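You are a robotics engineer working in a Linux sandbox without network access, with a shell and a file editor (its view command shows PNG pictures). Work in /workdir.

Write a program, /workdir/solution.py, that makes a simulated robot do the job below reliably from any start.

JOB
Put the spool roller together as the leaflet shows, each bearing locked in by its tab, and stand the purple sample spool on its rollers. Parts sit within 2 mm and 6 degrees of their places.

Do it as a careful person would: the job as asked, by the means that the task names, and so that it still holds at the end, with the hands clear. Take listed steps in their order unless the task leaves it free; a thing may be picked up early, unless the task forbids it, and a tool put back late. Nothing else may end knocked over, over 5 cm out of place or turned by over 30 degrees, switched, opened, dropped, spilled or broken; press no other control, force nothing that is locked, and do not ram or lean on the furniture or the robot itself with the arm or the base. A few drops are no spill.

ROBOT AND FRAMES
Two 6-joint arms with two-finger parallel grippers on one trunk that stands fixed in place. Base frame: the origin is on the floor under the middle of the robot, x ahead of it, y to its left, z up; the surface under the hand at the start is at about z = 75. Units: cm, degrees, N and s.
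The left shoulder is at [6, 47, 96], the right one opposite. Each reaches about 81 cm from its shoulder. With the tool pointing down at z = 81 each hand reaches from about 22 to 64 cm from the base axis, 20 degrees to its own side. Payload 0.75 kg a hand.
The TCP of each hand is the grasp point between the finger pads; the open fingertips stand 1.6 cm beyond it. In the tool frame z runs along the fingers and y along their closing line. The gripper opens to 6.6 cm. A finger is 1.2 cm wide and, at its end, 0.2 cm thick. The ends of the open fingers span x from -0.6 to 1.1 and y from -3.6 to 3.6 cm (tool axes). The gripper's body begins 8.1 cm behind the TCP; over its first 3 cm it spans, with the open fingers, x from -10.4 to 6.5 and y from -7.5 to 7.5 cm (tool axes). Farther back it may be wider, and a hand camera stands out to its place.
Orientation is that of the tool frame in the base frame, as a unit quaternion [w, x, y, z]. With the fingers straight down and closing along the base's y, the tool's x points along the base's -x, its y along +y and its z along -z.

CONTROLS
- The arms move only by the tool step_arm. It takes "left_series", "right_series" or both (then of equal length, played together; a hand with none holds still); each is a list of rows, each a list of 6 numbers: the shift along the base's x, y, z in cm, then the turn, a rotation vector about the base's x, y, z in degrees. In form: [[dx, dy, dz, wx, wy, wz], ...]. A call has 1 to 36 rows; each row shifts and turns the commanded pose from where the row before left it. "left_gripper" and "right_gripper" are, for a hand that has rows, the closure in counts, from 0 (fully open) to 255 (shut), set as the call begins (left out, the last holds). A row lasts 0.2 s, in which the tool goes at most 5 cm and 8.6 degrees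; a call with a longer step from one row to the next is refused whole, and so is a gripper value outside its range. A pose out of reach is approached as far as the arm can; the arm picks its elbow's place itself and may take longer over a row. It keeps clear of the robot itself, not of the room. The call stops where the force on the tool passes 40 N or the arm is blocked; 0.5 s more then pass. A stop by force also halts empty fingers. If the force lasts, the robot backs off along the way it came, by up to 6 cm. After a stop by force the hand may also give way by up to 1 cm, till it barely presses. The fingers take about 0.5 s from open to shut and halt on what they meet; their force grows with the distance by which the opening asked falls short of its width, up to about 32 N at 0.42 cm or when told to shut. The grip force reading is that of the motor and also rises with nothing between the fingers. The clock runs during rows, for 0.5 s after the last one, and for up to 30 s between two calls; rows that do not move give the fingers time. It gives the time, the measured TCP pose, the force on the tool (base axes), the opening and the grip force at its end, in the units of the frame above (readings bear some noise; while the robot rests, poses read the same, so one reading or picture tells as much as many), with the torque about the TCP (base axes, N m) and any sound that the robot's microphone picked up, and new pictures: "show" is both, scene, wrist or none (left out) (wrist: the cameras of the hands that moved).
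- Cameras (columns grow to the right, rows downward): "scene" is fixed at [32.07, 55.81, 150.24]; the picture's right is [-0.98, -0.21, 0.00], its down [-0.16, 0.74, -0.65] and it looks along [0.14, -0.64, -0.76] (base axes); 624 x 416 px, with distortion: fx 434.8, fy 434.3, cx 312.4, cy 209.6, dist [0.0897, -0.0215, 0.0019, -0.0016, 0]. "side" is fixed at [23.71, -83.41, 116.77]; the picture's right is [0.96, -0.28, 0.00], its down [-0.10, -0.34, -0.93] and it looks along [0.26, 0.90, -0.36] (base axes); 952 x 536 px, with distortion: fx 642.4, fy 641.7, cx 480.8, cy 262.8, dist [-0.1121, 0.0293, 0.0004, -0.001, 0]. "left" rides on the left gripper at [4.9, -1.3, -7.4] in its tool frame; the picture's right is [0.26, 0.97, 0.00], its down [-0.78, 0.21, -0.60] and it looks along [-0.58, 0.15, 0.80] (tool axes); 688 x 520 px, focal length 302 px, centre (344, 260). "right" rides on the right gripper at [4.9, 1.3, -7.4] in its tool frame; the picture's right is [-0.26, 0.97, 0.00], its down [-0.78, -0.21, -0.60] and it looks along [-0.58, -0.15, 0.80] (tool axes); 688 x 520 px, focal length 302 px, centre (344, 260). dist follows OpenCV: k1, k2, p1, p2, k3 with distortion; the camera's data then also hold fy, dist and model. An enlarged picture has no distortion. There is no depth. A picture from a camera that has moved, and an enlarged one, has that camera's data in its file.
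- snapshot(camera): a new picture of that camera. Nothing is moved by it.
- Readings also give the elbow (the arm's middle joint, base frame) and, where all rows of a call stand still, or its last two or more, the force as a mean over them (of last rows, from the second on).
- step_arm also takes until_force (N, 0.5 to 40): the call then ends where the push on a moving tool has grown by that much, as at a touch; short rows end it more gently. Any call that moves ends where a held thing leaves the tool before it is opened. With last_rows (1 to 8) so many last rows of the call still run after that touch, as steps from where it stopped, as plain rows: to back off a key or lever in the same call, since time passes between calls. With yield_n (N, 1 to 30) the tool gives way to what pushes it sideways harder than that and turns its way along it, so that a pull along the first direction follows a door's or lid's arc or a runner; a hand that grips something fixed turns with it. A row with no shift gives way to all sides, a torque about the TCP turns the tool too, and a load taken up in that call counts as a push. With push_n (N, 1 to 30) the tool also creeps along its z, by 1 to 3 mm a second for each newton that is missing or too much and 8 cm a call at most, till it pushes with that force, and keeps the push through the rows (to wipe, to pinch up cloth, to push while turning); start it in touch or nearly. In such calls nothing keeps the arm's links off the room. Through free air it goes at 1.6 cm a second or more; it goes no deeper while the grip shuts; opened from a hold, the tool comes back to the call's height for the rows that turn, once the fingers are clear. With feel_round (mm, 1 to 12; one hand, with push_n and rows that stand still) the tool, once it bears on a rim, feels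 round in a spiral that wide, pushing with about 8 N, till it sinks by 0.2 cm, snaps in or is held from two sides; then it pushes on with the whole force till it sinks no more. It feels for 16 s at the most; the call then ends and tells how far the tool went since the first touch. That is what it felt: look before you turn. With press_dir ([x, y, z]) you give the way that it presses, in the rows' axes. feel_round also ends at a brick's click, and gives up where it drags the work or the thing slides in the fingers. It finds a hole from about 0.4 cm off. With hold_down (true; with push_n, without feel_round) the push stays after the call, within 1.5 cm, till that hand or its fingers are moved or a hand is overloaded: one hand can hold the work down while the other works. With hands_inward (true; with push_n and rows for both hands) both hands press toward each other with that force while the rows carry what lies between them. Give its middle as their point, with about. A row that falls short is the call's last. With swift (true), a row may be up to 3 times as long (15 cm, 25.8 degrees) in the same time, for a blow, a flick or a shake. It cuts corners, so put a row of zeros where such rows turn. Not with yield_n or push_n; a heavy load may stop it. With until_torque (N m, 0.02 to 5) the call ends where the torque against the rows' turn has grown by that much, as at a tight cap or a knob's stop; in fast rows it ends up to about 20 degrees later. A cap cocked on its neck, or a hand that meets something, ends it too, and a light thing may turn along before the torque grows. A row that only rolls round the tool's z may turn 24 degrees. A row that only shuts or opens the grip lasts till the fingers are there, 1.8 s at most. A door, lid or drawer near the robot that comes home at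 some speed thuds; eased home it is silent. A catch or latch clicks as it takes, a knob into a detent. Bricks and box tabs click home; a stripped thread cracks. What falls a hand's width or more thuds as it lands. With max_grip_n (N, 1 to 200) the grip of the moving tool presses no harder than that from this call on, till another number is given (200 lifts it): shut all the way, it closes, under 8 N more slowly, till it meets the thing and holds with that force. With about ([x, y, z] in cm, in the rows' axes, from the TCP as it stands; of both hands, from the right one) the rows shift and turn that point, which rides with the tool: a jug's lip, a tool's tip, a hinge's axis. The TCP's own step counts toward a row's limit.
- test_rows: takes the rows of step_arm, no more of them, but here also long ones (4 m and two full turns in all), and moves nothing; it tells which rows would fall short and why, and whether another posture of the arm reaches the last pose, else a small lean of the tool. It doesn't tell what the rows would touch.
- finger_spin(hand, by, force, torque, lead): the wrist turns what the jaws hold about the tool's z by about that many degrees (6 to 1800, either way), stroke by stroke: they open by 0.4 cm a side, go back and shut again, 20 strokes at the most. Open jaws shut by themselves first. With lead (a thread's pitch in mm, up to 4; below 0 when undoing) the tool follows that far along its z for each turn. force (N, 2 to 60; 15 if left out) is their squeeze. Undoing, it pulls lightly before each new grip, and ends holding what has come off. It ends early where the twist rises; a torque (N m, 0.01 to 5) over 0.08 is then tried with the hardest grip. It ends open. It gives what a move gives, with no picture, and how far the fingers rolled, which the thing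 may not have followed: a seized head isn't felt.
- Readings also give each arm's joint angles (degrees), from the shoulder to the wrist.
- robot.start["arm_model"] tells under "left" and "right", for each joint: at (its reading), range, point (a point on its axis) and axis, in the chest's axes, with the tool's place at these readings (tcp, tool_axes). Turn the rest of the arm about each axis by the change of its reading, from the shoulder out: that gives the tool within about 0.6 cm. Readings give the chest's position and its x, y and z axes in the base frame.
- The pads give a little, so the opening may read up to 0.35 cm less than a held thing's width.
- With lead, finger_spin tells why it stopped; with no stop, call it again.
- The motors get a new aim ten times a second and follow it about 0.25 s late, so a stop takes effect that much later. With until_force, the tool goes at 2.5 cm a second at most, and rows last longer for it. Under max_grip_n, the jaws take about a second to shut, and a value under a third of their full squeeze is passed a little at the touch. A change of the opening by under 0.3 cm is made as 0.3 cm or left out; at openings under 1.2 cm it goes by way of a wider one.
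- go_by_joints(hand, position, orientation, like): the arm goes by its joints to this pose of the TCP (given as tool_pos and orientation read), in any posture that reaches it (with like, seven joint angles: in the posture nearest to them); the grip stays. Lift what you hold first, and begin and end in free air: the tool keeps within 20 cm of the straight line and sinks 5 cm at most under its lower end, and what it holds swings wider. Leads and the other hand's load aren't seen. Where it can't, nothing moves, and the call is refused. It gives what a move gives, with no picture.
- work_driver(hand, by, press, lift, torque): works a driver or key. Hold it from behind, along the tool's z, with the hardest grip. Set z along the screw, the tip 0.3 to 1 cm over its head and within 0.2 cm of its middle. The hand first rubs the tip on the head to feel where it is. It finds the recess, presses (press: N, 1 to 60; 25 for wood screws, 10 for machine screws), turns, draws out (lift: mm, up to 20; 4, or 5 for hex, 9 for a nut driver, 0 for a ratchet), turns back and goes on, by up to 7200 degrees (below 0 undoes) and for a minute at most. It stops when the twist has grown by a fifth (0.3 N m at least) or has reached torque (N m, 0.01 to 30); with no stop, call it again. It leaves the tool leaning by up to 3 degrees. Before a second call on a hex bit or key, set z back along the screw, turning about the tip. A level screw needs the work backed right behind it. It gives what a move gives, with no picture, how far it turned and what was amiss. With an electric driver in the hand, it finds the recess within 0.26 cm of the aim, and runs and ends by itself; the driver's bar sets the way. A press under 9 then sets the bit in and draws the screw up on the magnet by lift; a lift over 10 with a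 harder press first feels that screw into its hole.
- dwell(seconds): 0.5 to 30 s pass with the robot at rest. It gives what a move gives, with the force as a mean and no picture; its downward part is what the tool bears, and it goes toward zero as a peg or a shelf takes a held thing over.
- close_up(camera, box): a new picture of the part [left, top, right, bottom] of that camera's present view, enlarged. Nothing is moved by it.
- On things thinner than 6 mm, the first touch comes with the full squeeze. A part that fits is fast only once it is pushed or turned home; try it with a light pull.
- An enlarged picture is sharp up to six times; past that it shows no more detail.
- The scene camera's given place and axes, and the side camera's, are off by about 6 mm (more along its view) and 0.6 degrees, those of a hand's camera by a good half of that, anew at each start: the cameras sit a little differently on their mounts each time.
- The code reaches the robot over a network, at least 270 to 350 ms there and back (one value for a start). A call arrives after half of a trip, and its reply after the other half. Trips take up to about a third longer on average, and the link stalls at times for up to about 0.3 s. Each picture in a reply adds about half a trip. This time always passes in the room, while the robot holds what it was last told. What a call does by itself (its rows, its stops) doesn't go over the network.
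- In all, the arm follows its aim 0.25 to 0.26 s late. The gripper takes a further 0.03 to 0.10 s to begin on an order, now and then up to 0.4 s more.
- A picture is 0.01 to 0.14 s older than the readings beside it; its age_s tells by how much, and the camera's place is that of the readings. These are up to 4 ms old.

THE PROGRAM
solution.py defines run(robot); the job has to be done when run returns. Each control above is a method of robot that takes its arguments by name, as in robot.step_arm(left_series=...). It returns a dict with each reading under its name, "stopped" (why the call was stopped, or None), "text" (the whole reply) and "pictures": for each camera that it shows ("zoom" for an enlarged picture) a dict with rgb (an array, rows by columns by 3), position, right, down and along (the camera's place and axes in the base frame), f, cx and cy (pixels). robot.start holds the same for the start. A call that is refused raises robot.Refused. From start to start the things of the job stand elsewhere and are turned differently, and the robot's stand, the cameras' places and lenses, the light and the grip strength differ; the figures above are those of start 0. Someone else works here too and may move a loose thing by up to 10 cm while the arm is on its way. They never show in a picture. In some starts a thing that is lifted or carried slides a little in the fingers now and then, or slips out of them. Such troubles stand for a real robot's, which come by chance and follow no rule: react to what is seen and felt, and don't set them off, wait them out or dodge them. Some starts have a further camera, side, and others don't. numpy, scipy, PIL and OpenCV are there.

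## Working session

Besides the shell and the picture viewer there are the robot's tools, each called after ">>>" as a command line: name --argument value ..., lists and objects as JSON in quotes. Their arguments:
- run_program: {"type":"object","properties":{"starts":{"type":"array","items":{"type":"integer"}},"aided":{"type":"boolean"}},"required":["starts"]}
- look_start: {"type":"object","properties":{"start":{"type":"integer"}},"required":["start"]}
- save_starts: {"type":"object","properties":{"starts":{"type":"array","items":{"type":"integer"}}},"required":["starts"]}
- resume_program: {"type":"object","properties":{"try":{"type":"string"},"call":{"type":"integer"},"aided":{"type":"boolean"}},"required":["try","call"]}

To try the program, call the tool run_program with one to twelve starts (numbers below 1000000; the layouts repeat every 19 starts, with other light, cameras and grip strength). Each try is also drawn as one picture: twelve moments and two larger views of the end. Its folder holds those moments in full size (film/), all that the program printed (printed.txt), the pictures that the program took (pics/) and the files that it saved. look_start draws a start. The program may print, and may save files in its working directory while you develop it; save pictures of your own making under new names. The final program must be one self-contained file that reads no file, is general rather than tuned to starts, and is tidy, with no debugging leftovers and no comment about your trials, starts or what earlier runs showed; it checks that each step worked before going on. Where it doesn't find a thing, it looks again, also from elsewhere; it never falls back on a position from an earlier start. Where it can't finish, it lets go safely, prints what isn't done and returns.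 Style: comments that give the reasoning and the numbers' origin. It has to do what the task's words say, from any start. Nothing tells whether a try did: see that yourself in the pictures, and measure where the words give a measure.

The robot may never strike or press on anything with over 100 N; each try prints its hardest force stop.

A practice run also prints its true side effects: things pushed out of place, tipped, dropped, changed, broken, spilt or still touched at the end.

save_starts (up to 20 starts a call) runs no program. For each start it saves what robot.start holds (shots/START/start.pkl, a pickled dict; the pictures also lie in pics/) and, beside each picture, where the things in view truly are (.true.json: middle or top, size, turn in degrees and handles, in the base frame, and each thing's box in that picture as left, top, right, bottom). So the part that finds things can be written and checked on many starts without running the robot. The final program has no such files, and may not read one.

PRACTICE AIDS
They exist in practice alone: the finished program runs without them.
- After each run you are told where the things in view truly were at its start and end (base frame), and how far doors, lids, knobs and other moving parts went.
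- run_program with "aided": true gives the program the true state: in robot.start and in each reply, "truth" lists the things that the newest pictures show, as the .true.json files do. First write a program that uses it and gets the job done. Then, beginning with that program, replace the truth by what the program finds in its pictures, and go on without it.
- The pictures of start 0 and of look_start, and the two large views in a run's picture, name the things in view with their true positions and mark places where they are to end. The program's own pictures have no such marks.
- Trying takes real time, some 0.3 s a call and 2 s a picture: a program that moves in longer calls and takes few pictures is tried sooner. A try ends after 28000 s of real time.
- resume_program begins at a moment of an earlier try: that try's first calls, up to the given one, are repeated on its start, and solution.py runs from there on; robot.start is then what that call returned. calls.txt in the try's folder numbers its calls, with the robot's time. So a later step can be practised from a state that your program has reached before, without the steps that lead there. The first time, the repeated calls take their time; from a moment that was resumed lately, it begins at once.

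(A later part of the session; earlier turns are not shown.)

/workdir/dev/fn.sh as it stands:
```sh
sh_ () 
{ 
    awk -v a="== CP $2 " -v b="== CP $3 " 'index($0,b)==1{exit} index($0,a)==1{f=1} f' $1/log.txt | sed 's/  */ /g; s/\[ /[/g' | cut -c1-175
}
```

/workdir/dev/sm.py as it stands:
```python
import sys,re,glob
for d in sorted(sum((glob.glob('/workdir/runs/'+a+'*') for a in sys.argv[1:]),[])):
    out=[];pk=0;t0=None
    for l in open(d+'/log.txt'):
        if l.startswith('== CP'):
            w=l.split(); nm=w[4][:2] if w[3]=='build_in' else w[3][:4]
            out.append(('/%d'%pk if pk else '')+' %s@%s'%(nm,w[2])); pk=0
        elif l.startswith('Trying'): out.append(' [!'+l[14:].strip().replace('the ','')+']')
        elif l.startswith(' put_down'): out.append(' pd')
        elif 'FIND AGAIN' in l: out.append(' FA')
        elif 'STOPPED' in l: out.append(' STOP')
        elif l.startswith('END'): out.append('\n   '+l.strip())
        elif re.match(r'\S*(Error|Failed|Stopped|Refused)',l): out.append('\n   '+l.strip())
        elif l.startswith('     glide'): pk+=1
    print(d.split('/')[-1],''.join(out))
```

>>> run_program --starts '[57,58,65,67,68,62,74,75]'

```text
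start 57: the program ran to its end; ended at 1253 s after 609 calls; force stops 0; side effects: sr key01 is still touched; picture: runs/021_start57/film.png
truly, at the start (base frame, cm): roller base middle [52.6, -4.0, 75.7], turned -78.0 degrees; side frame middle [47.2, 10.9, 77.9], turned 91.0 degrees; roller middle [53.2, 19.4, 76.7], turned -89.0 degrees; small bearing middle [42.0, 16.1, 76.5], turned -89.0 degrees; locking tab middle [41.4, 20.9, 77.2], turned -89.0 degrees; small bearing middle [47.0, 16.3, 76.5], turned -89.0 degrees; locking tab middle [46.9, 21.1, 77.2], turned -89.0 degrees; side frame middle [46.5, -18.5, 77.9], turned -93.0 degrees; roller middle [53.3, -31.1, 76.7], turned -123.0 degrees; small bearing middle [42.8, -22.0, 76.5], turned -51.0 degrees; locking tab middle [42.3, -33.4, 75.9], turned 32.0 degrees; small bearing middle [46.3, -23.8, 76.5], turned -93.0 degrees; locking tab middle [46.4, -33.1, 75.9], turned -10.0 degrees; filament guide middle [46.7, 31.3, 77.7], turned -89.0 degrees; sample spool middle [45.5, -39.6, 82.0], turned -93.0 degrees; spool tray middle [45.9, -30.8, 75.6], turned -93.0 degrees
truly, at the end (base frame, cm): roller base middle [43.1, -2.0, 75.7], turned -90.0 degrees; side frame middle [43.1, 2.3, 77.9], turned 90.0 degrees; roller middle [46.1, -2.0, 78.8], turned -90.0 degrees; small bearing middle [40.1, 2.0, 78.8], turned -89.0 degrees; locking tab middle [41.1, 21.2, 77.2], turned -89.0 degrees; small bearing middle [46.1, 2.0, 78.8], turned -90.0 degrees; locking tab middle [25.5, 36.1, 100.6], turned -180.0 degrees; side frame middle [43.1, -6.3, 77.9], turned -90.0 degrees; roller middle [40.1, -2.0, 78.8], turned 90.0 degrees; small bearing middle [40.1, -5.8, 78.8], turned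 90.0 degrees; locking tab middle [42.3, -33.5, 75.9], turned 32.0 degrees; locking tab middle [46.4, -33.2, 75.9], turned -10.0 degrees; filament guide middle [46.4, 31.5, 77.7], turned -89.0 degrees; sample spool middle [45.5, -39.7, 82.0], turned -93.0 degrees; spool tray middle [45.9, -30.9, 75.6], turned -93.0 degrees; roller tray middle [46.6, 23.5, 75.6], turned -89.0 degrees

start 58: the program ran to its end; ended at 1041 s after 510 calls; force stops 0; side effects: none; picture: runs/021_start58/film.png
truly, at the start (base frame, cm): roller base middle [55.2, 6.9, 75.7], turned 79.0 degrees; side frame middle [45.3, 22.1, 77.9], turned 88.0 degrees; roller middle [51.8, 30.2, 76.7], turned -92.0 degrees; small bearing middle [40.5, 27.6, 76.5], turned -92.0 degrees; locking tab middle [40.2, 32.4, 77.2], turned -92.0 degrees; small bearing middle [45.5, 27.4, 76.5], turned -92.0 degrees; locking tab middle [45.7, 32.2, 77.2], turned -92.0 degrees; side frame middle [46.4, -9.5, 77.9], turned -86.0 degrees; roller middle [53.1, -17.4, 76.7], turned -86.0 degrees; small bearing middle [41.8, -15.2, 76.5], turned -86.0 degrees; locking tab middle [41.6, -20.0, 77.2], turned -86.0 degrees; small bearing middle [45.7, -16.7, 76.5], turned 98.0 degrees; locking tab middle [48.8, -24.0, 75.9], turned -21.0 degrees; filament guide middle [46.0, 42.4, 77.7], turned -92.0 degrees; sample spool middle [47.9, -30.6, 82.0], turned -86.0 degrees; spool tray middle [47.2, -21.9, 75.6], turned -86.0 degrees
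truly, at the end (base frame, cm): roller base middle [41.7, 4.6, 75.7], turned 90.0 degrees; side frame middle [41.6, 8.9, 77.9], turned 90.0 degrees; roller middle [44.6, 4.6, 78.8], turned -90.0 degrees; small bearing middle [38.6, 8.4, 78.8], turned -90.0 degrees; locking tab middle [39.8, 32.6, 77.2], turned -92.0 degrees; small bearing middle [44.6, 8.4, 78.8], turned -90.0 degrees; locking tab middle [45.3, 32.4, 77.2], turned -92.0 degrees; side frame middle [41.7, 0.3, 77.9], turned -90.0 degrees; roller middle [38.6, 4.5, 78.8], turned -90.0 degrees; small bearing middle [44.7, 0.8, 78.8], turned 90.0 degrees; locking tab middle [41.5, -20.3, 77.2], turned -86.0 degrees; small bearing middle [38.7, 0.8, 78.8], turned -90.0 degrees; locking tab middle [48.7, -24.2, 75.9], turned -21.0 degrees; filament guide middle [45.7, 42.5, 77.7], turned -92.0 degrees; sample spool middle [47.9, -30.9, 82.0], turned -86.0 degrees; roller tray middle [45.3, 34.6, 75.6], turned -92.0 degrees

start 65: the program ran to its end; ended at 1346 s after 669 calls; force stops 0; side effects: none; picture: runs/021_start65/film.png
truly, at the start (base frame, cm): roller base middle [43.4, -0.5, 75.7], turned -92.0 degrees; side frame middle [34.6, 12.4, 77.9], turned 91.0 degrees; roller middle [40.7, 20.9, 76.7], turned -89.0 degrees; small bearing middle [29.5, 17.7, 76.5], turned -89.0 degrees; locking tab middle [28.9, 22.5, 77.2], turned -89.0 degrees; small bearing middle [34.5, 17.8, 76.5], turned -89.0 degrees; locking tab middle [34.4, 22.6, 77.2], turned -89.0 degrees; side frame middle [36.8, -14.2, 77.9], turned -90.0 degrees; roller middle [43.0, -22.5, 76.7], turned -90.0 degrees; small bearing middle [31.8, -19.5, 76.5], turned -90.0 degrees; locking tab middle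 [31.3, -24.3, 77.2], turned -90.0 degrees; small bearing middle [39.3, -20.9, 76.5], turned 76.0 degrees; locking tab middle [33.9, -29.0, 75.9], turned 160.0 degrees; filament guide middle [34.2, 32.8, 77.7], turned -89.0 degrees; sample spool middle [36.9, -35.3, 82.0], turned -90.0 degrees; roller tray middle [34.4, 24.8, 75.6], turned -89.0 degrees
truly, at the end (base frame, cm): roller base middle [34.7, 0.6, 75.7], turned -89.0 degrees; side frame middle [34.6, 4.9, 77.9], turned 91.0 degrees; roller middle [37.8, 0.7, 78.8], turned -89.0 degrees; small bearing middle [37.7, 4.6, 78.8], turned 91.0 degrees; locking tab middle [37.6, 5.1, 80.0], turned -89.0 degrees; small bearing middle [31.6, 4.5, 78.8], turned 90.0 degrees; locking tab middle [31.6, 5.0, 80.0], turned -89.0 degrees; side frame middle [34.8, -3.7, 77.9], turned -89.0 degrees; roller middle [31.7, 0.5, 78.8], turned 91.0 degrees; small bearing middle [31.8, -3.3, 78.8], turned 91.0 degrees; locking tab middle [31.8, -3.8, 80.0], turned -89.0 degrees; small bearing middle [37.9, -3.1, 78.8], turned -89.0 degrees; locking tab middle [37.8, -3.7, 80.0], turned 91.0 degrees; filament guide middle [29.1, 0.5, 77.7], turned -89.0 degrees; sample spool middle [34.7, 0.7, 85.5], turned 91.0 degrees; spool tray middle [36.7, -26.7, 75.6], turned -90.0 degrees
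truly, parts that move: insert press knob slides from 0 (shut) to 75 (open) mm: -0 at the start, -0 to -0 on the way, -0 at the end

start 67: the program ran to its end; ended at 2352 s after 1048 calls; force stops 0; side effects: none; picture: runs/021_start67/film.png
truly, at the start (base frame, cm): roller base middle [52.9, -7.8, 75.7], turned 165.0 degrees; side frame middle [48.6, 7.3, 77.9], turned 90.0 degrees; roller middle [54.7, 15.7, 76.7], turned -90.0 degrees; small bearing middle [43.5, 12.6, 76.5], turned -90.0 degrees; locking tab middle [43.0, 17.4, 77.2], turned -90.0 degrees; small bearing middle [48.5, 12.6, 76.5], turned -90.0 degrees; locking tab middle [48.5, 17.4, 77.2], turned -90.0 degrees; side frame middle [46.8, -24.2, 77.9], turned -90.0 degrees; roller middle [53.0, -32.5, 76.7], turned -90.0 degrees; small bearing middle [41.8, -29.5, 76.5], turned -90.0 degrees; locking tab middle [41.3, -34.3, 77.2], turned -90.0 degrees; small bearing middle [46.8, -29.5, 76.5], turned -90.0 degrees; locking tab middle [46.8, -34.3, 77.2], turned -90.0 degrees; filament guide middle [48.5, 27.6, 77.7], turned -90.0 degrees; sample spool middle [46.7, -46.3, 82.0], turned -86.0 degrees; roller tray middle [48.5, 19.6, 75.6], turned -90.0 degrees
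truly, at the end (base frame, cm): roller base middle [43.6, -6.8, 75.7], turned -88.0 degrees; side frame middle [43.4, -2.6, 77.9], turned 92.0 degrees; roller middle [46.6, -6.7, 78.8], turned -88.0 degrees; small bearing middle [40.5, -3.2, 78.8], turned -88.0 degrees; locking tab middle [43.0, 17.7, 77.2], turned -90.0 degrees; small bearing middle [40.4, -2.5, 78.8], turned -88.0 degrees; locking tab middle [48.5, 17.7, 77.2], turned -90.0 degrees; side frame middle [43.8, -11.1, 77.9], turned -88.0 degrees; roller middle [40.6, -6.9, 78.8], turned 92.0 degrees; small bearing middle [40.8, -11.5, 78.8], turned -88.0 degrees; locking tab middle [40.8, -34.5, 77.2], turned -89.0 degrees; small bearing middle [40.7, -10.8, 78.8], turned -88.0 degrees; locking tab middle [46.4, -34.4, 77.2], turned -89.0 degrees; filament guide middle [48.5, 27.9, 77.7], turned -90.0 degrees; sample spool middle [46.5, -46.3, 82.0], turned -86.0 degrees; spool tray middle [46.4, -36.6, 75.6], turned -89.0 degrees
truly, parts that move: brass insert slides from 0 (shut) to 3 (open) mm: 0 at the start, 0 to 0 on the way, 0 at the end

start 68: the program ran to its end; ended at 939 s after 493 calls; force stops 0; side effects: none; picture: runs/021_start68/film.png
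truly, at the start (base frame, cm): roller base middle [55.5, 5.1, 75.7], turned -163.0 degrees; side frame middle [45.4, 19.0, 77.9], turned 90.0 degrees; roller middle [51.7, 27.3, 76.7], turned -90.0 degrees; small bearing middle [40.4, 24.4, 76.5], turned -90.0 degrees; locking tab middle [40.0, 29.2, 77.2], turned -90.0 degrees; small bearing middle [45.4, 24.4, 76.5], turned -90.0 degrees; locking tab middle [45.5, 29.2, 77.2], turned -90.0 degrees; side frame middle [46.8, -9.2, 77.9], turned -90.0 degrees; roller middle [53.0, -17.5, 76.7], turned -90.0 degrees; small bearing middle [41.8, -14.5, 76.5], turned -90.0 degrees; locking tab middle [44.4, -23.6, 75.9], turned 140.0 degrees; small bearing middle [46.8, -14.5, 76.5], turned -90.0 degrees; locking tab middle [46.8, -19.3, 77.2], turned -90.0 degrees; filament guide middle [45.5, 39.4, 77.7], turned -90.0 degrees; sample spool middle [46.9, -30.3, 82.0], turned -90.0 degrees; spool tray middle [46.8, -21.5, 75.6], turned -90.0 degrees
truly, at the end (base frame, cm): roller base middle [41.8, 3.2, 75.7], turned -93.0 degrees; side frame middle [42.0, 7.5, 77.9], turned 87.0 degrees; roller middle [38.8, 3.3, 78.8], turned -93.0 degrees; small bearing middle [38.6, 13.8, 75.3], turned 113.0 degrees; locking tab middle [39.8, 29.2, 77.2], turned -90.0 degrees; small bearing middle [39.0, 7.1, 78.8], turned -93.0 degrees; locking tab middle [45.3, 29.2, 77.2], turned -90.0 degrees; side frame middle [41.6, -1.1, 77.9], turned -93.0 degrees; roller middle [44.8, 3.0, 78.8], turned -93.0 degrees; small bearing middle [38.6, -0.4, 78.8], turned 87.0 degrees; locking tab middle [44.2, -24.0, 75.9], turned 141.0 degrees; small bearing middle [44.5, -2.2, 78.8], turned 87.0 degrees; locking tab middle [46.6,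 -19.7, 77.2], turned -89.0 degrees; filament guide middle [45.4, 39.4, 77.7], turned -90.0 degrees; sample spool middle [46.8, -30.7, 82.0], turned -89.0 degrees; roller tray middle [45.4, 31.4, 75.6], turned -90.0 degrees

start 62: the program ran to its end; ended at 812 s after 409 calls; force stops 5, the hardest at 44 N; side effects: sr frame0 is still touched; picture: runs/021_start62/film.png
truly, at the start (base frame, cm): roller base middle [41.5, -13.9, 75.7], turned -107.0 degrees; side frame middle [43.7, 0.8, 77.9], turned 89.0 degrees; roller middle [50.0, 9.0, 76.7], turned -91.0 degrees; small bearing middle [38.7, 6.2, 76.5], turned -91.0 degrees; locking tab middle [38.4, 11.0, 77.2], turned -91.0 degrees; small bearing middle [43.7, 6.1, 76.5], turned -91.0 degrees; locking tab middle [43.9, 10.9, 77.2], turned -91.0 degrees; side frame middle [41.0, -29.1, 77.9], turned -87.0 degrees; roller middle [47.6, -37.2, 76.7], turned -87.0 degrees; small bearing middle [36.2, -34.7, 76.5], turned -87.0 degrees; locking tab middle [36.0, -39.5, 77.2], turned -87.0 degrees; small bearing middle [41.2, -34.4, 76.5], turned -87.0 degrees; locking tab middle [41.5, -39.2, 77.2], turned -87.0 degrees; filament guide middle [44.1, 21.1, 77.7], turned -91.0 degrees; sample spool middle [42.1, -50.2, 82.0], turned -87.0 degrees; roller tray middle [43.9, 13.1, 75.6], turned -91.0 degrees
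truly, at the end (base frame, cm): roller base middle [38.9, -19.5, 75.7], turned -79.0 degrees; side frame middle [38.1, -15.3, 77.9], turned 101.0 degrees; roller middle [41.8, -19.0, 78.8], turned -79.0 degrees; small bearing middle [39.3, 1.3, 76.5], turned -85.0 degrees; locking tab middle [38.3, 6.1, 77.2], turned -85.0 degrees; small bearing middle [44.2, 1.7, 76.5], turned -85.0 degrees; locking tab middle [43.8, 6.6, 77.2], turned -85.0 degrees; side frame middle [39.7, -23.7, 77.9], turned -79.0 degrees; roller middle [35.9, -20.1, 78.8], turned 100.0 degrees; small bearing middle [36.9, -25.2, 78.8], turned 101.0 degrees; locking tab middle [36.3, -41.5, 77.2], turned -86.0 degrees; small bearing middle [35.0, -15.0, 78.8], turned -80.0 degrees; locking tab middle [41.8, -40.9, 77.2], turned -86.0 degrees; filament guide middle [42.8, 16.6, 77.7], turned -84.0 degrees; sample spool middle [42.6, -51.9, 82.0], turned -86.0 degrees; spool tray middle [41.9, -43.2, 75.6], turned -86.0 degrees

start 74: the program ran to its end; ended at 1112 s after 540 calls; force stops 6, the hardest at 48 N; side effects: sr tray a is still touched; picture: runs/021_start74/film.png
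truly, at the start (base frame, cm): roller base middle [35.5, -9.6, 75.7], turned -169.0 degrees; side frame middle [37.3, 5.9, 77.9], turned 96.0 degrees; roller middle [42.6, 14.8, 76.7], turned -84.0 degrees; small bearing middle [31.7, 10.6, 76.5], turned -84.0 degrees; locking tab middle [30.7, 15.4, 77.2], turned -84.0 degrees; small bearing middle [36.7, 11.2, 76.5], turned -84.0 degrees; locking tab middle [36.2, 15.9, 77.2], turned -84.0 degrees; side frame middle [38.2, -25.0, 77.9], turned -91.0 degrees; roller middle [44.2, -33.5, 76.7], turned -91.0 degrees; small bearing middle [33.1, -30.3, 76.5], turned -91.0 degrees; locking tab middle [32.5, -35.1, 77.2], turned -91.0 degrees; small bearing middle [37.4, -33.6, 76.5], turned 167.0 degrees; locking tab middle [38.0, -35.2, 77.2], turned -91.0 degrees; filament guide middle [35.1, 26.1, 77.7], turned -84.0 degrees; sample spool middle [37.8, -46.2, 82.0], turned -91.0 degrees; spool tray middle [37.9, -37.4, 75.6], turned -91.0 degrees
truly, at the end (base frame, cm): roller base middle [35.2, -11.0, 75.7], turned -84.0 degrees; side frame middle [34.7, -6.7, 77.9], turned 96.0 degrees; roller middle [38.1, -10.7, 78.8], turned 96.0 degrees; small bearing middle [31.7, -6.7, 78.8], turned 96.0 degrees; locking tab middle [32.4, 10.4, 77.2], turned -80.0 degrees; small bearing middle [31.8, -7.5, 78.8], turned 96.0 degrees; locking tab middle [37.8, 11.3, 77.2], turned -80.0 degrees; side frame middle [35.6, -15.3, 77.9], turned -84.0 degrees; roller middle [32.2, -11.3, 78.8], turned 96.0 degrees; small bearing middle [32.6, -15.4, 78.8], turned 96.0 degrees; locking tab middle [32.2, -35.3, 77.2], turned -91.0 degrees; small bearing middle [30.7, -3.8, 76.2], turned -137.0 degrees; locking tab middle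 [37.7, -35.5, 77.2], turned -90.0 degrees; filament guide middle [36.0, 21.2, 77.7], turned -80.0 degrees; sample spool middle [37.7, -46.4, 82.0], turned -90.0 degrees; roller tray middle [37.4, 13.3, 75.6], turned -80.0 degrees

start 75: the program ran to its end; ended at 1869 s after 840 calls; force stops 0; side effects: none; picture: runs/021_start75/film.png
truly, at the start (base frame, cm): roller base middle [39.0, 0.0, 75.7], turned -92.0 degrees; side frame middle [33.1, 14.8, 77.9], turned 96.0 degrees; roller middle [38.3, 23.8, 76.7], turned -84.0 degrees; small bearing middle [27.5, 19.5, 76.5], turned -84.0 degrees; locking tab middle [26.5, 24.3, 77.2], turned -84.0 degrees; small bearing middle [32.5, 20.1, 76.5], turned -84.0 degrees; locking tab middle [31.9, 24.9, 77.2], turned -84.0 degrees; side frame middle [32.0, -14.8, 77.9], turned -89.0 degrees; roller middle [38.4, -23.0, 76.7], turned -89.0 degrees; small bearing middle [27.1, -20.2, 76.5], turned -89.0 degrees; locking tab middle [26.7, -25.0, 77.2], turned -89.0 degrees; small bearing middle [35.3, -19.4, 76.5], turned -178.0 degrees; locking tab middle [33.7, -30.4, 75.9], turned 89.0 degrees; filament guide middle [30.8, 35.0, 77.7], turned -84.0 degrees; sample spool middle [32.5, -35.9, 82.0], turned -89.0 degrees; roller tray middle [31.7, 27.1, 75.6], turned -84.0 degrees
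truly, at the end (base frame, cm): roller base middle [34.1, 0.7, 75.7], turned -92.0 degrees; side frame middle [34.3, 5.0, 77.9], turned 88.0 degrees; roller middle [31.2, 0.8, 78.8], turned -92.0 degrees; small bearing middle [37.3, 4.5, 78.8], turned 88.0 degrees; locking tab middle [29.9, 13.2, 76.2], turned -84.0 degrees; small bearing middle [31.3, 4.7, 78.8], turned 88.0 degrees; locking tab middle [31.0, 6.2, 80.1], turned 74.0 degrees; side frame middle [34.0, -3.6, 77.9], turned -92.0 degrees; roller middle [37.2, 0.6, 78.8], turned 88.0 degrees; small bearing middle [37.1, -3.2, 78.8], turned 88.0 degrees; locking tab middle [36.7, -10.7, 76.0], turned -88.0 degrees; small bearing middle [31.1, -3.1, 78.8], turned 89.0 degrees; locking tab middle [37.0, -3.7, 80.0], turned 88.0 degrees; filament guide middle [30.6, 35.5, 77.7], turned -84.0 degrees; sample spool middle [32.5, -36.3, 82.0], turned -88.0 degrees; roller tray middle [31.4, 27.6, 75.6], turned -84.0 degrees
truly, parts that move: insert press knob slides from 0 (shut) to 75 (open) mm: -0 at the start, -0 to -0 on the way, -0 at the end; brass insert slides from 0 (shut) to 3 (open) mm: 0 at the start, 0 to 0 on the way, 0 at the end
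```

```bash
cd /workdir/dev; python3 sm.py 021; grep -h SOUND ../runs/021*/log.txt | cut -c1-160 | head -20
```

```text
021_start57  plac@110 pd plac@133 fr@133/4 fr@161/6 ro@198/6 ro@231/6 be@265/3 be@300/3 push@330 be@387/3 be@418/3 push@453 push@514 ta@548 [!tab does not go in]/5 ta@571 [!tab does not go in]/5 ta@585 [!tab does not go in]/5 ta@597 pd [!tab sits badly in fingers] ta@598 [!tab does not go in]/5 ta@608
   SystemError: dev abort
   END t 1253 cpu 81 calls 609 pics 174 built 9
021_start58  plac@92 pd plac@116 fr@116/3 fr@139/5 ro@172/6 ro@205/6 be@236/3 be@266/3 push@301 be@343/3 be@373/3 push@407 FA [!bearing does not sit right] be@477 FA [!no grasp suits bearing] be@486 FA [!no grasp suits bearing] be@492 FA [!no grasp suits bearing] be@495 FA [!no grasp suits bearing] be@508
   SystemError: dev abort
   END t 1041 cpu 117 calls 510 pics 177 built 8
021_start62  plac@90 pd plac@111 fr@111 [!frame does not go down]/7 fr@146 [!frame does not go down]/9 fr@172/9 fr@198/17 ro@261/6 ro@293/6 be@327/3 be@360/3 push@387 STOP [!stopped in row 12 (left hand): force on tool passed its limit at 41 N (readings are from after stop); commanded pose is now measured one] push@400 STOP [!stopped in row 10 (left hand): force on tool passed its limit at 44 N (readings are from after stop); commanded pose is now measured one] push@402 STOP [!stopped in row 9 (left hand): force on tool passed its limit at 42 N (readings are from after stop); commanded pose is now measured one] push@404 STOP [!stopped in row 8 (left hand): force on tool passed its limit at 40 N (readings are from after stop); commanded pose is now measured one] push@406 [!hand presses on something] push@407
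   SystemError: dev abort STOP
   <run_path>.Stopped: stopped in row 6 (left hand): the force on the tool passed its limit at 44 N (the readings are from after the stop); the commanded pose is now the measured one
   END t 812 cpu 50 calls 409 pics 110 built 7
021_start65  plac@95 pd plac@120 fr@120/3 fr@144/8 ro@186/6 ro@215/6 be@243/3 be@271/3 push@299 be@343/3 be@379/3 push@412 ta@477/7 ta@510/7 ta@541/7 ta@572/8 gu@607/5 sp@636/4 None@667
   END t 1346 cpu 81 calls 669 pics 184 built 15
021_start67  plac@96 STOP [!stopped in row 7 (right hand): held thing left tool; commanded pose is now measured one] plac@112 FA pd plac@140 fr@140/13 fr@189/13 ro@246/6 ro@277/6 be@310/3 be@338/3 push@368 FA [!a bearing is not to be found] be@525/3 push@557 FA [!a bearing is not to be found] be@686/3 push@713 FA [!a bearing is not to be found] be@865 [!not to be found: bearing] be@954 [!not to be found: bearing] be@1044
   SystemError: dev abort
   END t 2351 cpu 377 calls 1048 pics 464 built 6
021_start68  plac@98 pd plac@127 fr@127 STOP [!stopped in row 8 (left hand): held thing left tool; commanded pose is now measured one] fr@140 FA/3 fr@169/3 ro@201/6 ro@233/6 be@265 FA [!bearing does not sit right]/3 be@306/3 be@336/3 push@369 be@421/3 be@456 FA [!no grasp suits bearing] be@463 FA [!no grasp suits bearing] be@471 FA [!no grasp suits bearing] be@476 FA [!no grasp suits bearing] be@485 FA [!no grasp suits bearing] be@492
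   SystemError: dev abort
   END t 939 cpu 86 calls 493 pics 175 built 8
021_start74  plac@116 pd plac@142 fr@142/5 fr@169/3 ro@197/6 ro@227/6 be@264/3 be@293/3 push@323 FA [!bearing does not sit right] be@376/3 push@408 FA [!bearing does not sit right] be@463 pd FA/3 push@517 STOP [!stopped in row 12 (left hand): force on tool passed its limit at 42 N (readings are from after stop); commanded pose is now measured one] push@530 STOP [!stopped in row 7 (left hand): force on tool passed its limit at 40 N (readings are from after stop); commanded pose is now measured one] push@532 STOP [!stopped in row 7 (left hand): force on tool passed its limit at 42 N (readings are from after stop); commanded pose is now measured one] push@534 STOP [!stopped in row 7 (left hand): force on tool passed its limit at 40 N (readings are from after stop); commanded pose is now measured one] push@536 STOP [!stopped in row 7 (left hand): force on tool passed its limit at 40 N (readings are from after stop); commanded pose is now measured one] push@538
   SystemError: dev abort STOP
   <run_path>.Stopped: stopped in row 3 (left hand): the force on the tool passed its limit at 48 N (the readings are from after the stop); the commanded pose is now the measured one
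   END t 1112 cpu 94 calls 540 pics 172 built 7
021_start75  plac@134 pd plac@162 fr@162/3 fr@186/19 ro@256/6 ro@284/6 be@315/3 be@345/3 push@373 be@417/3 be@446/3 push@477 ta@533 FA [!tab does not sit right]/7 ta@576 FA [!a tab is not to be found]/7 ta@691 [!tab does not go in]/5 ta@721 pd/7 ta@763 FA
   ValueError: too many values to unpack (expected 1)
   END t 1869 cpu 134 calls 840 pics 288 built 10
```

```bash
cd /workdir/runs; . ../dev/fn.sh; sh_ 021_start57 330 585 | grep -v 'assembly\|look\|took\|hold\| take' | cut -c1-130 | head -150
```

```text
== CP 330 push_home bearing t 701 cpu 54 pics 113
 sits 333 left bearing True [-0.03 0.13 -0.02 -0.67 -0. -0.04] out 1.58 sp 0.62 sh 0.81 vw 0.96 col 1.00 p072_sits
 sits 336 right bearing True [0.02 0.02 -0. -0.58 -0. 0.39] out 1.46 sp 0.78 sh 0.86 vw 0.91 col 1.00 p074_sits
 push 0.14 0 0.3 -> 1.92 [-0. 2.01 0.06] [0.18 1.82 -0.08] [-2.6 2.9 0.6] [-3. -1.8 0.8]
 push 0.3 0 0.3 -> 1.62 [-0.08 1.7 0.02] [0.13 1.54 -0.05] [-2.7 3.1 2.2] [-2.5 -2.4 2.1]
 push 0.3 0 0.3 -> 1.29 [0.06 1.33 -0.04] [0.02 1.24 0.01] [-3.1 2.5 1.8] [-2.9 -1.9 0.3]
 push 0.3 0 0.3 -> 1.02 [0.06 1.04 0.03] [0.04 1. -0.12] [-3.1 2.5 0.9] [-3.3 -2.3 1.2]
 push 0.14 0 0.3 -> 0.83 [0.16 0.81 0.13] [-0.13 0.85 0.07] [-1.3 1.4 1.7] [-0.7 0. 0. ]
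 push 0.14 0 0.3 -> 0.71 [-0.1 0.73 -0.18] [-0.03 0.69 0.05] [-0.8 0.7 1. ] [-2.9 -1.9 1.6]
 push 0.14 0 0.3 -> 0.63 [0.02 0.62 -0.07] [0.09 0.64 -0.15] [0.4 0.2 -3.3] [-3.4 -3.1 0.9]
 push 0.14 0 0.3 -> 0.55 [0.03 0.49 0.16] [-0. 0.6 -0.01] [2.7 -0.2 -0.4] [0.4 0. -2.2]
 push 0.14 0 0.3 -> 0.54 [0.03 0.51 -0.07] [-0.13 0.56 0.13] [-3. 3.7 2.4] [-2.9 -2.8 2.2]
 push 0.14 0 1 -> 0.52 [-0.08 0.52 -0.18] [-0.15 0.52 0.16] [1.3 0.8 -2. ] [-3.4 -3.5 1.1]
 push -0.3 0 0 -> 0.83 [-0.17 0.8 0.03] [-0.04 0.87 0.03] [2.7 -2.5 -2.4] [4.2 3.1 -1.7]
 push 0.14 0.12 0.3 -> 0.64 [0.12 0.59 0.37] [0.14 0.69 0.14] [-3.4 2.7 0.7] [-2.8 -2.4 0.7]
 push 0.14 0.12 0.3 -> 0.52 [0.17 0.47 0.06] [0.07 0.58 0.06] [-2.4 1.8 2.3] [-2.8 -3.1 1.2]
 push 0.14 0.12 0.3 -> 0.51 [0.06 0.49 0.08] [0.01 0.53 0.03] [3.4 -2. -1.7] [-2.7 -3.5 1.1]
 push 0.14 0.12 2 -> 0.46 [-0.1 0.4 0.14] [0.01 0.51 0.03] [2.8 2.3 -1.2] [-1.2 -5.7 2.3]
 push 0.14 0.12 0.3 -> 0.39 [0.01 0.36 0.13] [0.03 0.42 0.14] [-1.7 3.7 1.9] [-0.8 -2.6 -0.2]
 push 0.14 0.12 0.3 -> 0.37 [0.01 0.34 0.13] [-0.1 0.4 0.19] [-2.4 2.7 0.8] [-3.1 -1.4 2.2]
 push 0.14 0.12 2 -> 0.35 [-0.08 0.34 0.15] [-0.12 0.35 0.21] [-0.2 3. 1.1] [-1.3 -4.3 1.1]
 push -0.3 0.12 0 -> 0.69 [-0.06 0.67 -0. ] [0.14 0.71 0.03] [2.5 -3.5 -3.4] [3.4 2.4 -3.1]
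 push 0.14 -0.06 0.3 -> 0.58 [0.09 0.48 -0.1 ] [0.03 0.68 -0.08] [-3.2 3.2 1.9] [-2.5 -1.7 0.9]
 push 0.14 -0.06 0.3 -> 0.39 [-0.11 0.31 -0.05] [-0.06 0.46 -0.01] [3.6 -2.5 -3.1] [-1.6 -1.2 1.3]
 push 0.14 -0.06 0.3 -> 0.28 [0.06 0.18 0.06] [-0.04 0.38 -0.07] [-2.3 2.9 1.8] [-2.2 -1.8 2. ]
 push 0.14 -0.06 0.3 -> 0.26 [0.05 0.15 -0.21] [0.08 0.36 -0.16] [-3.7 4.6 1.6] [-2.7 -3. 2.2]
 push 0.14 -0.06 3.5 -> 0.20 [-0.1 0.19 -0.25] [0.06 0.21 -0.01] [4.7 4.1 0.1] [-1.6 -8.5 1.1]
 push 0.14 -0.06 0.3 -> 0.20 [-0.1 0.17 -0.13] [-0.08 0.23 -0.16] [1.7 1.3 0.1] [-2.1 -5.1 2.6]
 push 0.14 -0.06 3.5 -> 0.19 [0.06 0.15 0.01] [-0.08 0.24 -0.12] [1.2 5.8 -1.6] [2.3 -4.5 -3.4]
 push -0.3 -0.06 0 -> 0.42 [-0.19 0.34 0.05] [0.24 0.5 0.03] [2.6 -2.1 -2.8] [3.5 3.7 -2.3]
 push 0.14 0.06 0.3 -> 0.35 [0.08 0.23 0.17] [0.08 0.48 0.15] [-3.2 2.3 1.8] [-2.9 -2.4 1.8]
 push 0.14 0.06 0.3 -> 0.26 [0.18 0.16 0.11] [-0.04 0.35 0.09] [-2.3 3.3 2.1] [-3.9 -2. 1. ]
 push 0.14 0.06 0.3 -> 0.22 [-0. 0.16 0.02] [-0.07 0.28 0.02] [2.8 -0.9 -2.2] [-3.3 -2.7 1.9]
 push 0.14 0.06 0.3 -> 0.21 [0.1 0.16 0.03] [-0.25 0.26 0.05] [3.8 1. 0.2] [1.7 -2.8 0. ]
 push 0.14 0.06 5 -> 0.21 [-0.31 0.19 -0.1 ] [0.13 0.24 0.17] [4.3 6.1 -1.4] [3.9 -6.2 -0.8]
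 push -0.3 0.06 0 -> 0.53 [-0.08 0.36 0.17] [0.11 0.7 -0.11] [3.7 -3.4 -2.9] [1.1 0.7 0.4]
 sits 385 left bearing True [-0.01 -1.31 -0.02 -0.65 -0. -0.08] out 0.15 sp 0.82 sh 0.90 vw 0.58 col 1.00 p076_sits
 sits 387 right bearing True [-0. -1.31 -0.02 -0.26 0. 0.1 ] out 0.16 sp 0.78 sh 0.90 vw 0.57 col 0.97 p078_sits
== CP 387 build_in bearing t 797 cpu 58 pics 121
 cradle 404
 glide 409 [0.2 0.36 0.25 -0.04 -0.32 0.27] F [-3.7 3.8 1.2]
 glide 410 [0.19 0.18 0.18 0.09 0.21 0.42] F [-4.7 3.7 0.7]
 seat 410
 glide 411 [0.14 0.09 -0.02 -0.2 0.14 0.11] F [-3.3 2.6 4.4]
 sits 418 left bearing True [-0.01 0.15 -0.04 -0.37 -0. -0.15] out 1.63 sp 0.65 sh 0.82 vw 1.00 col 1.00 p084_sits
== CP 418 build_in bearing t 856 cpu 61 pics 128
 cradle 437
 glide 443 [-0.17 0.15 0.3 -0.21 0.55 -0.19] F [-4.4 -4.3 2.8]
 glide 444 [-0.18 0.14 0.3 -0.15 0.45 -0.26] F [-4.3 -5. 3.1]
 seat 444
 glide 445 [-0.22 0.13 0.29 -0.28 0.12 -0.27] F [-7.2 -6.9 6.8]
 press 446 [0.09 0.39 -0.1 0.18 -0.56 -0.29] F [0.1 -1.3 6.9]
 sits 453 right bearing True [-0. 0.13 -0.03 -0.16 -0. -0.34] out 1.60 sp 0.77 sh 0.84 vw 1.00 col 1.00 p090_sits
== CP 453 push_home bearing t 928 cpu 64 pics 135
 sits 456 left bearing True [-0.01 0.2 -0. -0.18 -0. 0.44] out 1.65 sp 0.61 sh 0.80 vw 1.00 col 1.00 p092_sits
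 sits 459 right bearing True [0.01 0.17 0.01 -0.19 -0. -0.68] out 1.62 sp 0.73 sh 0.88 vw 1.00 col 1.00 p094_sits
 push 0.14 0 0.3 -> 1.96 [-0.04 2.02 0.09] [-0.03 1.9 0.08] [-2.9 2.6 1.8] [-0.8 -0.1 0.7]
 push 0.3 0 0.3 -> 1.58 [-0.09 1.7 0.08] [0.12 1.47 0. ] [-4.4 3.1 2.3] [-2.9 -2.6 1.8]
 push 0.3 0 0.3 -> 1.19 [-0. 1.39 -0.02] [0.01 0.99 0.04] [-3.5 2.8 1.6] [-3.1 -2.7 2. ]
 push 0.14 0 0.3 -> 1.00 [0.05 1.26 -0.06] [0.08 0.74 -0.02] [-4.7 2.5 1.7] [-4.6 -3.7 1.2]
 push 0.14 0 0.3 -> 0.84 [0. 1.09 0.01] [-0.02 0.6 0.04] [-2. 2.7 0.8] [-4.4 -3.8 1.3]
 push 0.14 0 0.3 -> 0.73 [-0.01 0.9 -0.09] [-0.12 0.57 -0.03] [-3.1 1.9 2.2] [-2.9 -4.1 1.4]
 push 0.14 0 0.3 -> 0.63 [0.1 0.71 0.07] [-0.16 0.55 -0.08] [-2.6 1.1 1.3] [-3.4 -4.8 1.6]
 push 0.14 0 0.3 -> 0.54 [0.09 0.51 0.03] [0.08 0.57 -0.08] [-3.6 3. 0.6] [5.1 0.8 -3. ]
 push 0.14 0 0.3 -> 0.49 [0.11 0.49 0. ] [0.05 0.5 0.03] [-3.6 3.6 1.7] [-3.3 -4.3 2.1]
 push 0.14 0 0.3 -> 0.50 [-0.21 0.52 -0.3 ] [-0.09 0.49 0.02] [0.2 2.2 0.1] [-4.6 -4.9 1.5]
 push 0.14 0 1 -> 0.39 [-0.16 0.3 -0.02] [-0.03 0.48 0.01] [-1.4 2.2 -2.1] [2.6 -1.6 -0.2]
 push 0.14 0 0.3 -> 0.38 [-0.07 0.19 0.09] [-0.04 0.56 -0.11] [-3.1 3.8 2.3] [1.6 -0.6 -2. ]
 push 0.14 0 1 -> 0.34 [0.16 0.18 0.1 ] [-0.09 0.51 0.02] [-3.9 6.1 2.1] [2.9 -1.3 -2.2]
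 push -0.3 0 0 -> 0.53 [-0.12 0.37 -0.1 ] [0.24 0.69 0.02] [4.1 -3.8 -2.9] [4.5 2.5 -3.3]
 push 0.14 0.12 0.3 -> 0.38 [0.03 0.25 0.15] [0.08 0.51 0.17] [-1.4 0.4 -0.4] [-4.4 -2.6 0.8]
 push 0.14 0.12 0.3 -> 0.35 [0.24 0.19 0.15] [-0.01 0.5 0.08] [-3.5 3.3 1.1] [-3.5 -3.9 1.2]
 push 0.14 0.12 2 -> 0.34 [0.09 0.22 0.06] [-0.14 0.46 0.12] [2.9 2.4 0.9] [-4.3 -7.6 3.3]
 push -0.3 0.12 0 -> 0.47 [-0.39 0.32 0.07] [0.13 0.62 0.08] [2.9 -2. -3.7] [3.7 2.5 -2.3]
 push 0.14 -0.06 0.3 -> 0.34 [0.03 0.14 0.02] [-0. 0.53 -0.01] [-4.4 4.1 0.8] [-3. -4. 2.2]
 push 0.14 -0.06 0.3 -> 0.32 [0.15 0.15 -0.12] [-0.08 0.49 0.03] [-4.5 6.5 1.3] [-4.6 -4.2 1.5]
 push 0.14 -0.06 3.5 -> 0.31 [0.2 0.19 -0.14] [-0.09 0.43 0.01] [5.1 2.6 -1.1] [-0.7 -6.4 2.9]
 push -0.3 -0.06 0 -> 0.48 [-0.41 0.36 -0.09] [0.19 0.6 0.02] [3.7 -3.1 -2.2] [3.5 2.1 -1.8]
 push 0.14 0.06 0.3 -> 0.24 [0.09 0.13 0.26] [0.02 0.35 0.05] [-4.4 3.4 1.6] [-4.8 -2.6 1.6]
 push 0.14 0.06 0.3 -> 0.23 [0.2 0.13 -0.03] [-0.07 0.33 -0.08] [-5.1 5.1 1.2] [-3.8 -6.2 2.1]
 push 0.14 0.06 5 -> 0.24 [0.08 0.22 -0.13] [0.06 0.26 -0.07] [4.7 6.9 -3.2] [1.2 -8.5 -1.7]
 push -0.3 0.06 0 -> 0.41 [-0.38 0.38 0.15] [0.04 0.43 -0.02] [4.5 -2.8 -2.9] [2.8 2. -2. ]
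 sits 499 left bearing False [0. -1.27 0. -1.01 -0. -0.76] out 0.15 sp 0.69 sh 0.95 vw 0.27 col 1.00 p096_sits
 sits 503 left bearing True [0.01 -1.3 -0.04 -0.84 0. 0.13] out 0.17 sp 0.70 sh 0.88 vw 0.61 col 1.00 p098_sits
 sits 505 right bearing True [0.02 -1.13 0.01 -0.07 -0. -0.29] out 0.30 sp 0.85 sh 0.92 vw 0.70 col 1.00 p100_sits
 sits 507 left bearing True [-0. -1.33 -0.04 -0.6 0. -0.35] out 0.14 sp 0.77 sh 0.89 vw 0.49 col 1.00 p102_sits
 sits 510 right bearing False [0. -1.25 -0. 2.05 -0.01 -0.73] out 1.62 sp 0.80 sh 0.75 vw 0.13 col 1.00 p104_sits
 sits 514 right bearing True [-0.01 -1.29 -0.01 -0.44 0. 0.21] out 0.17 sp 0.69 sh 0.94 vw 0.58 col 1.00 p106_sits
== CP 514 push_home bearing t 1042 cpu 71 pics 151
 sits 517 left bearing True [-0. -1.3 -0.04 -0.48 0. -0.03] out 0.17 sp 0.76 sh 0.90 vw 0.60 col 1.00 p108_sits
 sits 520 right bearing True [-0.01 -1.16 -0.02 -0.29 -0. -0.14] out 0.31 sp 0.85 sh 0.96 vw 0.69 col 1.00 p110_sits
 push 0.14 0 0.3 -> 0.53 [-0.01 0.5 0.12] [0.17 0.55 0.02] [-3.3 3.1 1.4] [-1.7 -2.4 1. ]
 push 0.14 0 0.3 -> 0.32 [0.03 0.28 -0.11] [-0.01 0.35 -0.07] [-2.4 2.3 1.2] [-4. -2.3 1.1]
 push 0.14 0 0.3 -> 0.18 [-0.11 0.16 -0.14] [-0. 0.19 -0.02] [4.3 -0.3 -2.6] [-3.1 -3.7 0.1]
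 push 0.14 0 0.3 -> 0.16 [-0.05 0.11 -0.08] [-0.1 0.22 -0.02] [-2.6 4.6 1.1] [-1.1 -3.1 3.1]
 push 0.14 0 1 -> 0.18 [0.12 0.08 0.05] [-0.05 0.28 -0.08] [-0.2 4.5 -1. ] [-3.2 -4.2 -0.7]
 push -0.3 0 0 -> 0.40 [-0.2 0.31 0.06] [0.19 0.49 0.02] [2.8 -2.3 -2. ] [3. 2.5 -3.1]
 sits 542 left bearing True [0.01 -1.32 -0.03 -0.69 0. -0.1 ] out 0.15 sp 0.77 sh 0.92 vw 0.56 col 1.00 p112_sits
 sits 544 right bearing True [-0. -1.3 -0.03 -0.22 0. 0.03] out 0.17 sp 0.78 sh 0.91 vw 0.61 col 1.00 p114_sits
 sits 546 left bearing True [0.01 -1.29 -0.01 -0.39 -0. -0.54] out 0.17 sp 0.83 sh 0.84 vw 0.48 col 1.00 p116_sits
 sits 548 right bearing True [-0.02 -1.29 -0.03 -0.09 0. 0.48] out 0.18 sp 0.87 sh 0.92 vw 0.48 col 1.00 p118_sits
== CP 548 build_in tab t 1093 cpu 76 pics 163
 corner_in 562
 glide 567 [0.49 0.46 2.32 0.01 -16.1 -0.17] F [0.4 -0.5 2. ]
 glide 568 [0.46 -0. 2.24 0.09 -15.87 0.02] F [-3. 5.4 0.8]
 glide 569 [0.08 0.17 2.19 0.29 -16.23 0.23] F [6. -5.5 -1. ]
 glide 570 [-0.21 -0.21 2.04 0.14 -0.01 0.04] F [-5. 5.6 1.7]
 glide 571 [-0.19 -0.22 2.03 -0.5 -0.02 -0.05] F [-1.3 1.1 2.5]
Trying again: the tab does not go in
== CP 571 build_in tab t 1154 cpu 77 pics 168
 recover 571 [(2.08, array([18.96, 7.61, -4.84, -1.24, -2.34, 0.82]))]
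 corner_in 576
 glide 581 [0.41 0.3 2.31 -0.2 -16.13 0.07] F [0.7 -1.4 1.3]
 glide 582 [0.35 0.01 2.35 0.12 -16.13 -0.07] F [-3.8 5.3 -0.3]
 glide 583 [-0.06 0.16 2.2 0.15 -16.17 0.39] F [4.1 -5.4 -1.7]
 glide 584 [-0.28 -0.22 2.08 -0.13 -0.18 -0.28] F [-5.1 6.6 0. ]
 glide 585 [-0.23 -0.23 2.05 -0.28 -0.19 -0.44] F [-2.7 2.3 10.8]
Trying again: the tab does not go in
```

```bash
cd /workdir; ls; wc -l dev/src/*; ls runs | tail -20
```

```text
dev
pics
runs
shots
solution.py
start0
t.py
  108 dev/src/10_geo.py
  361 dev/src/20_shapes.py
  223 dev/src/30_arm.py
  232 dev/src/40_vision.py
  107 dev/src/50_kinds.py
   59 dev/src/60_calib.py
  280 dev/src/70_cell.py
  132 dev/src/80_plan.py
  124 dev/src/85_hands.py
  293 dev/src/90_job.py
 1919 total
017_start53
017_start54
018_start0
019_start10
019_start8
019_start9
020_start0
020_start1
020_start10
020_start11
020_start8
020_start9
021_start57
021_start58
021_start62
021_start65
021_start67
021_start68
021_start74
021_start75
```

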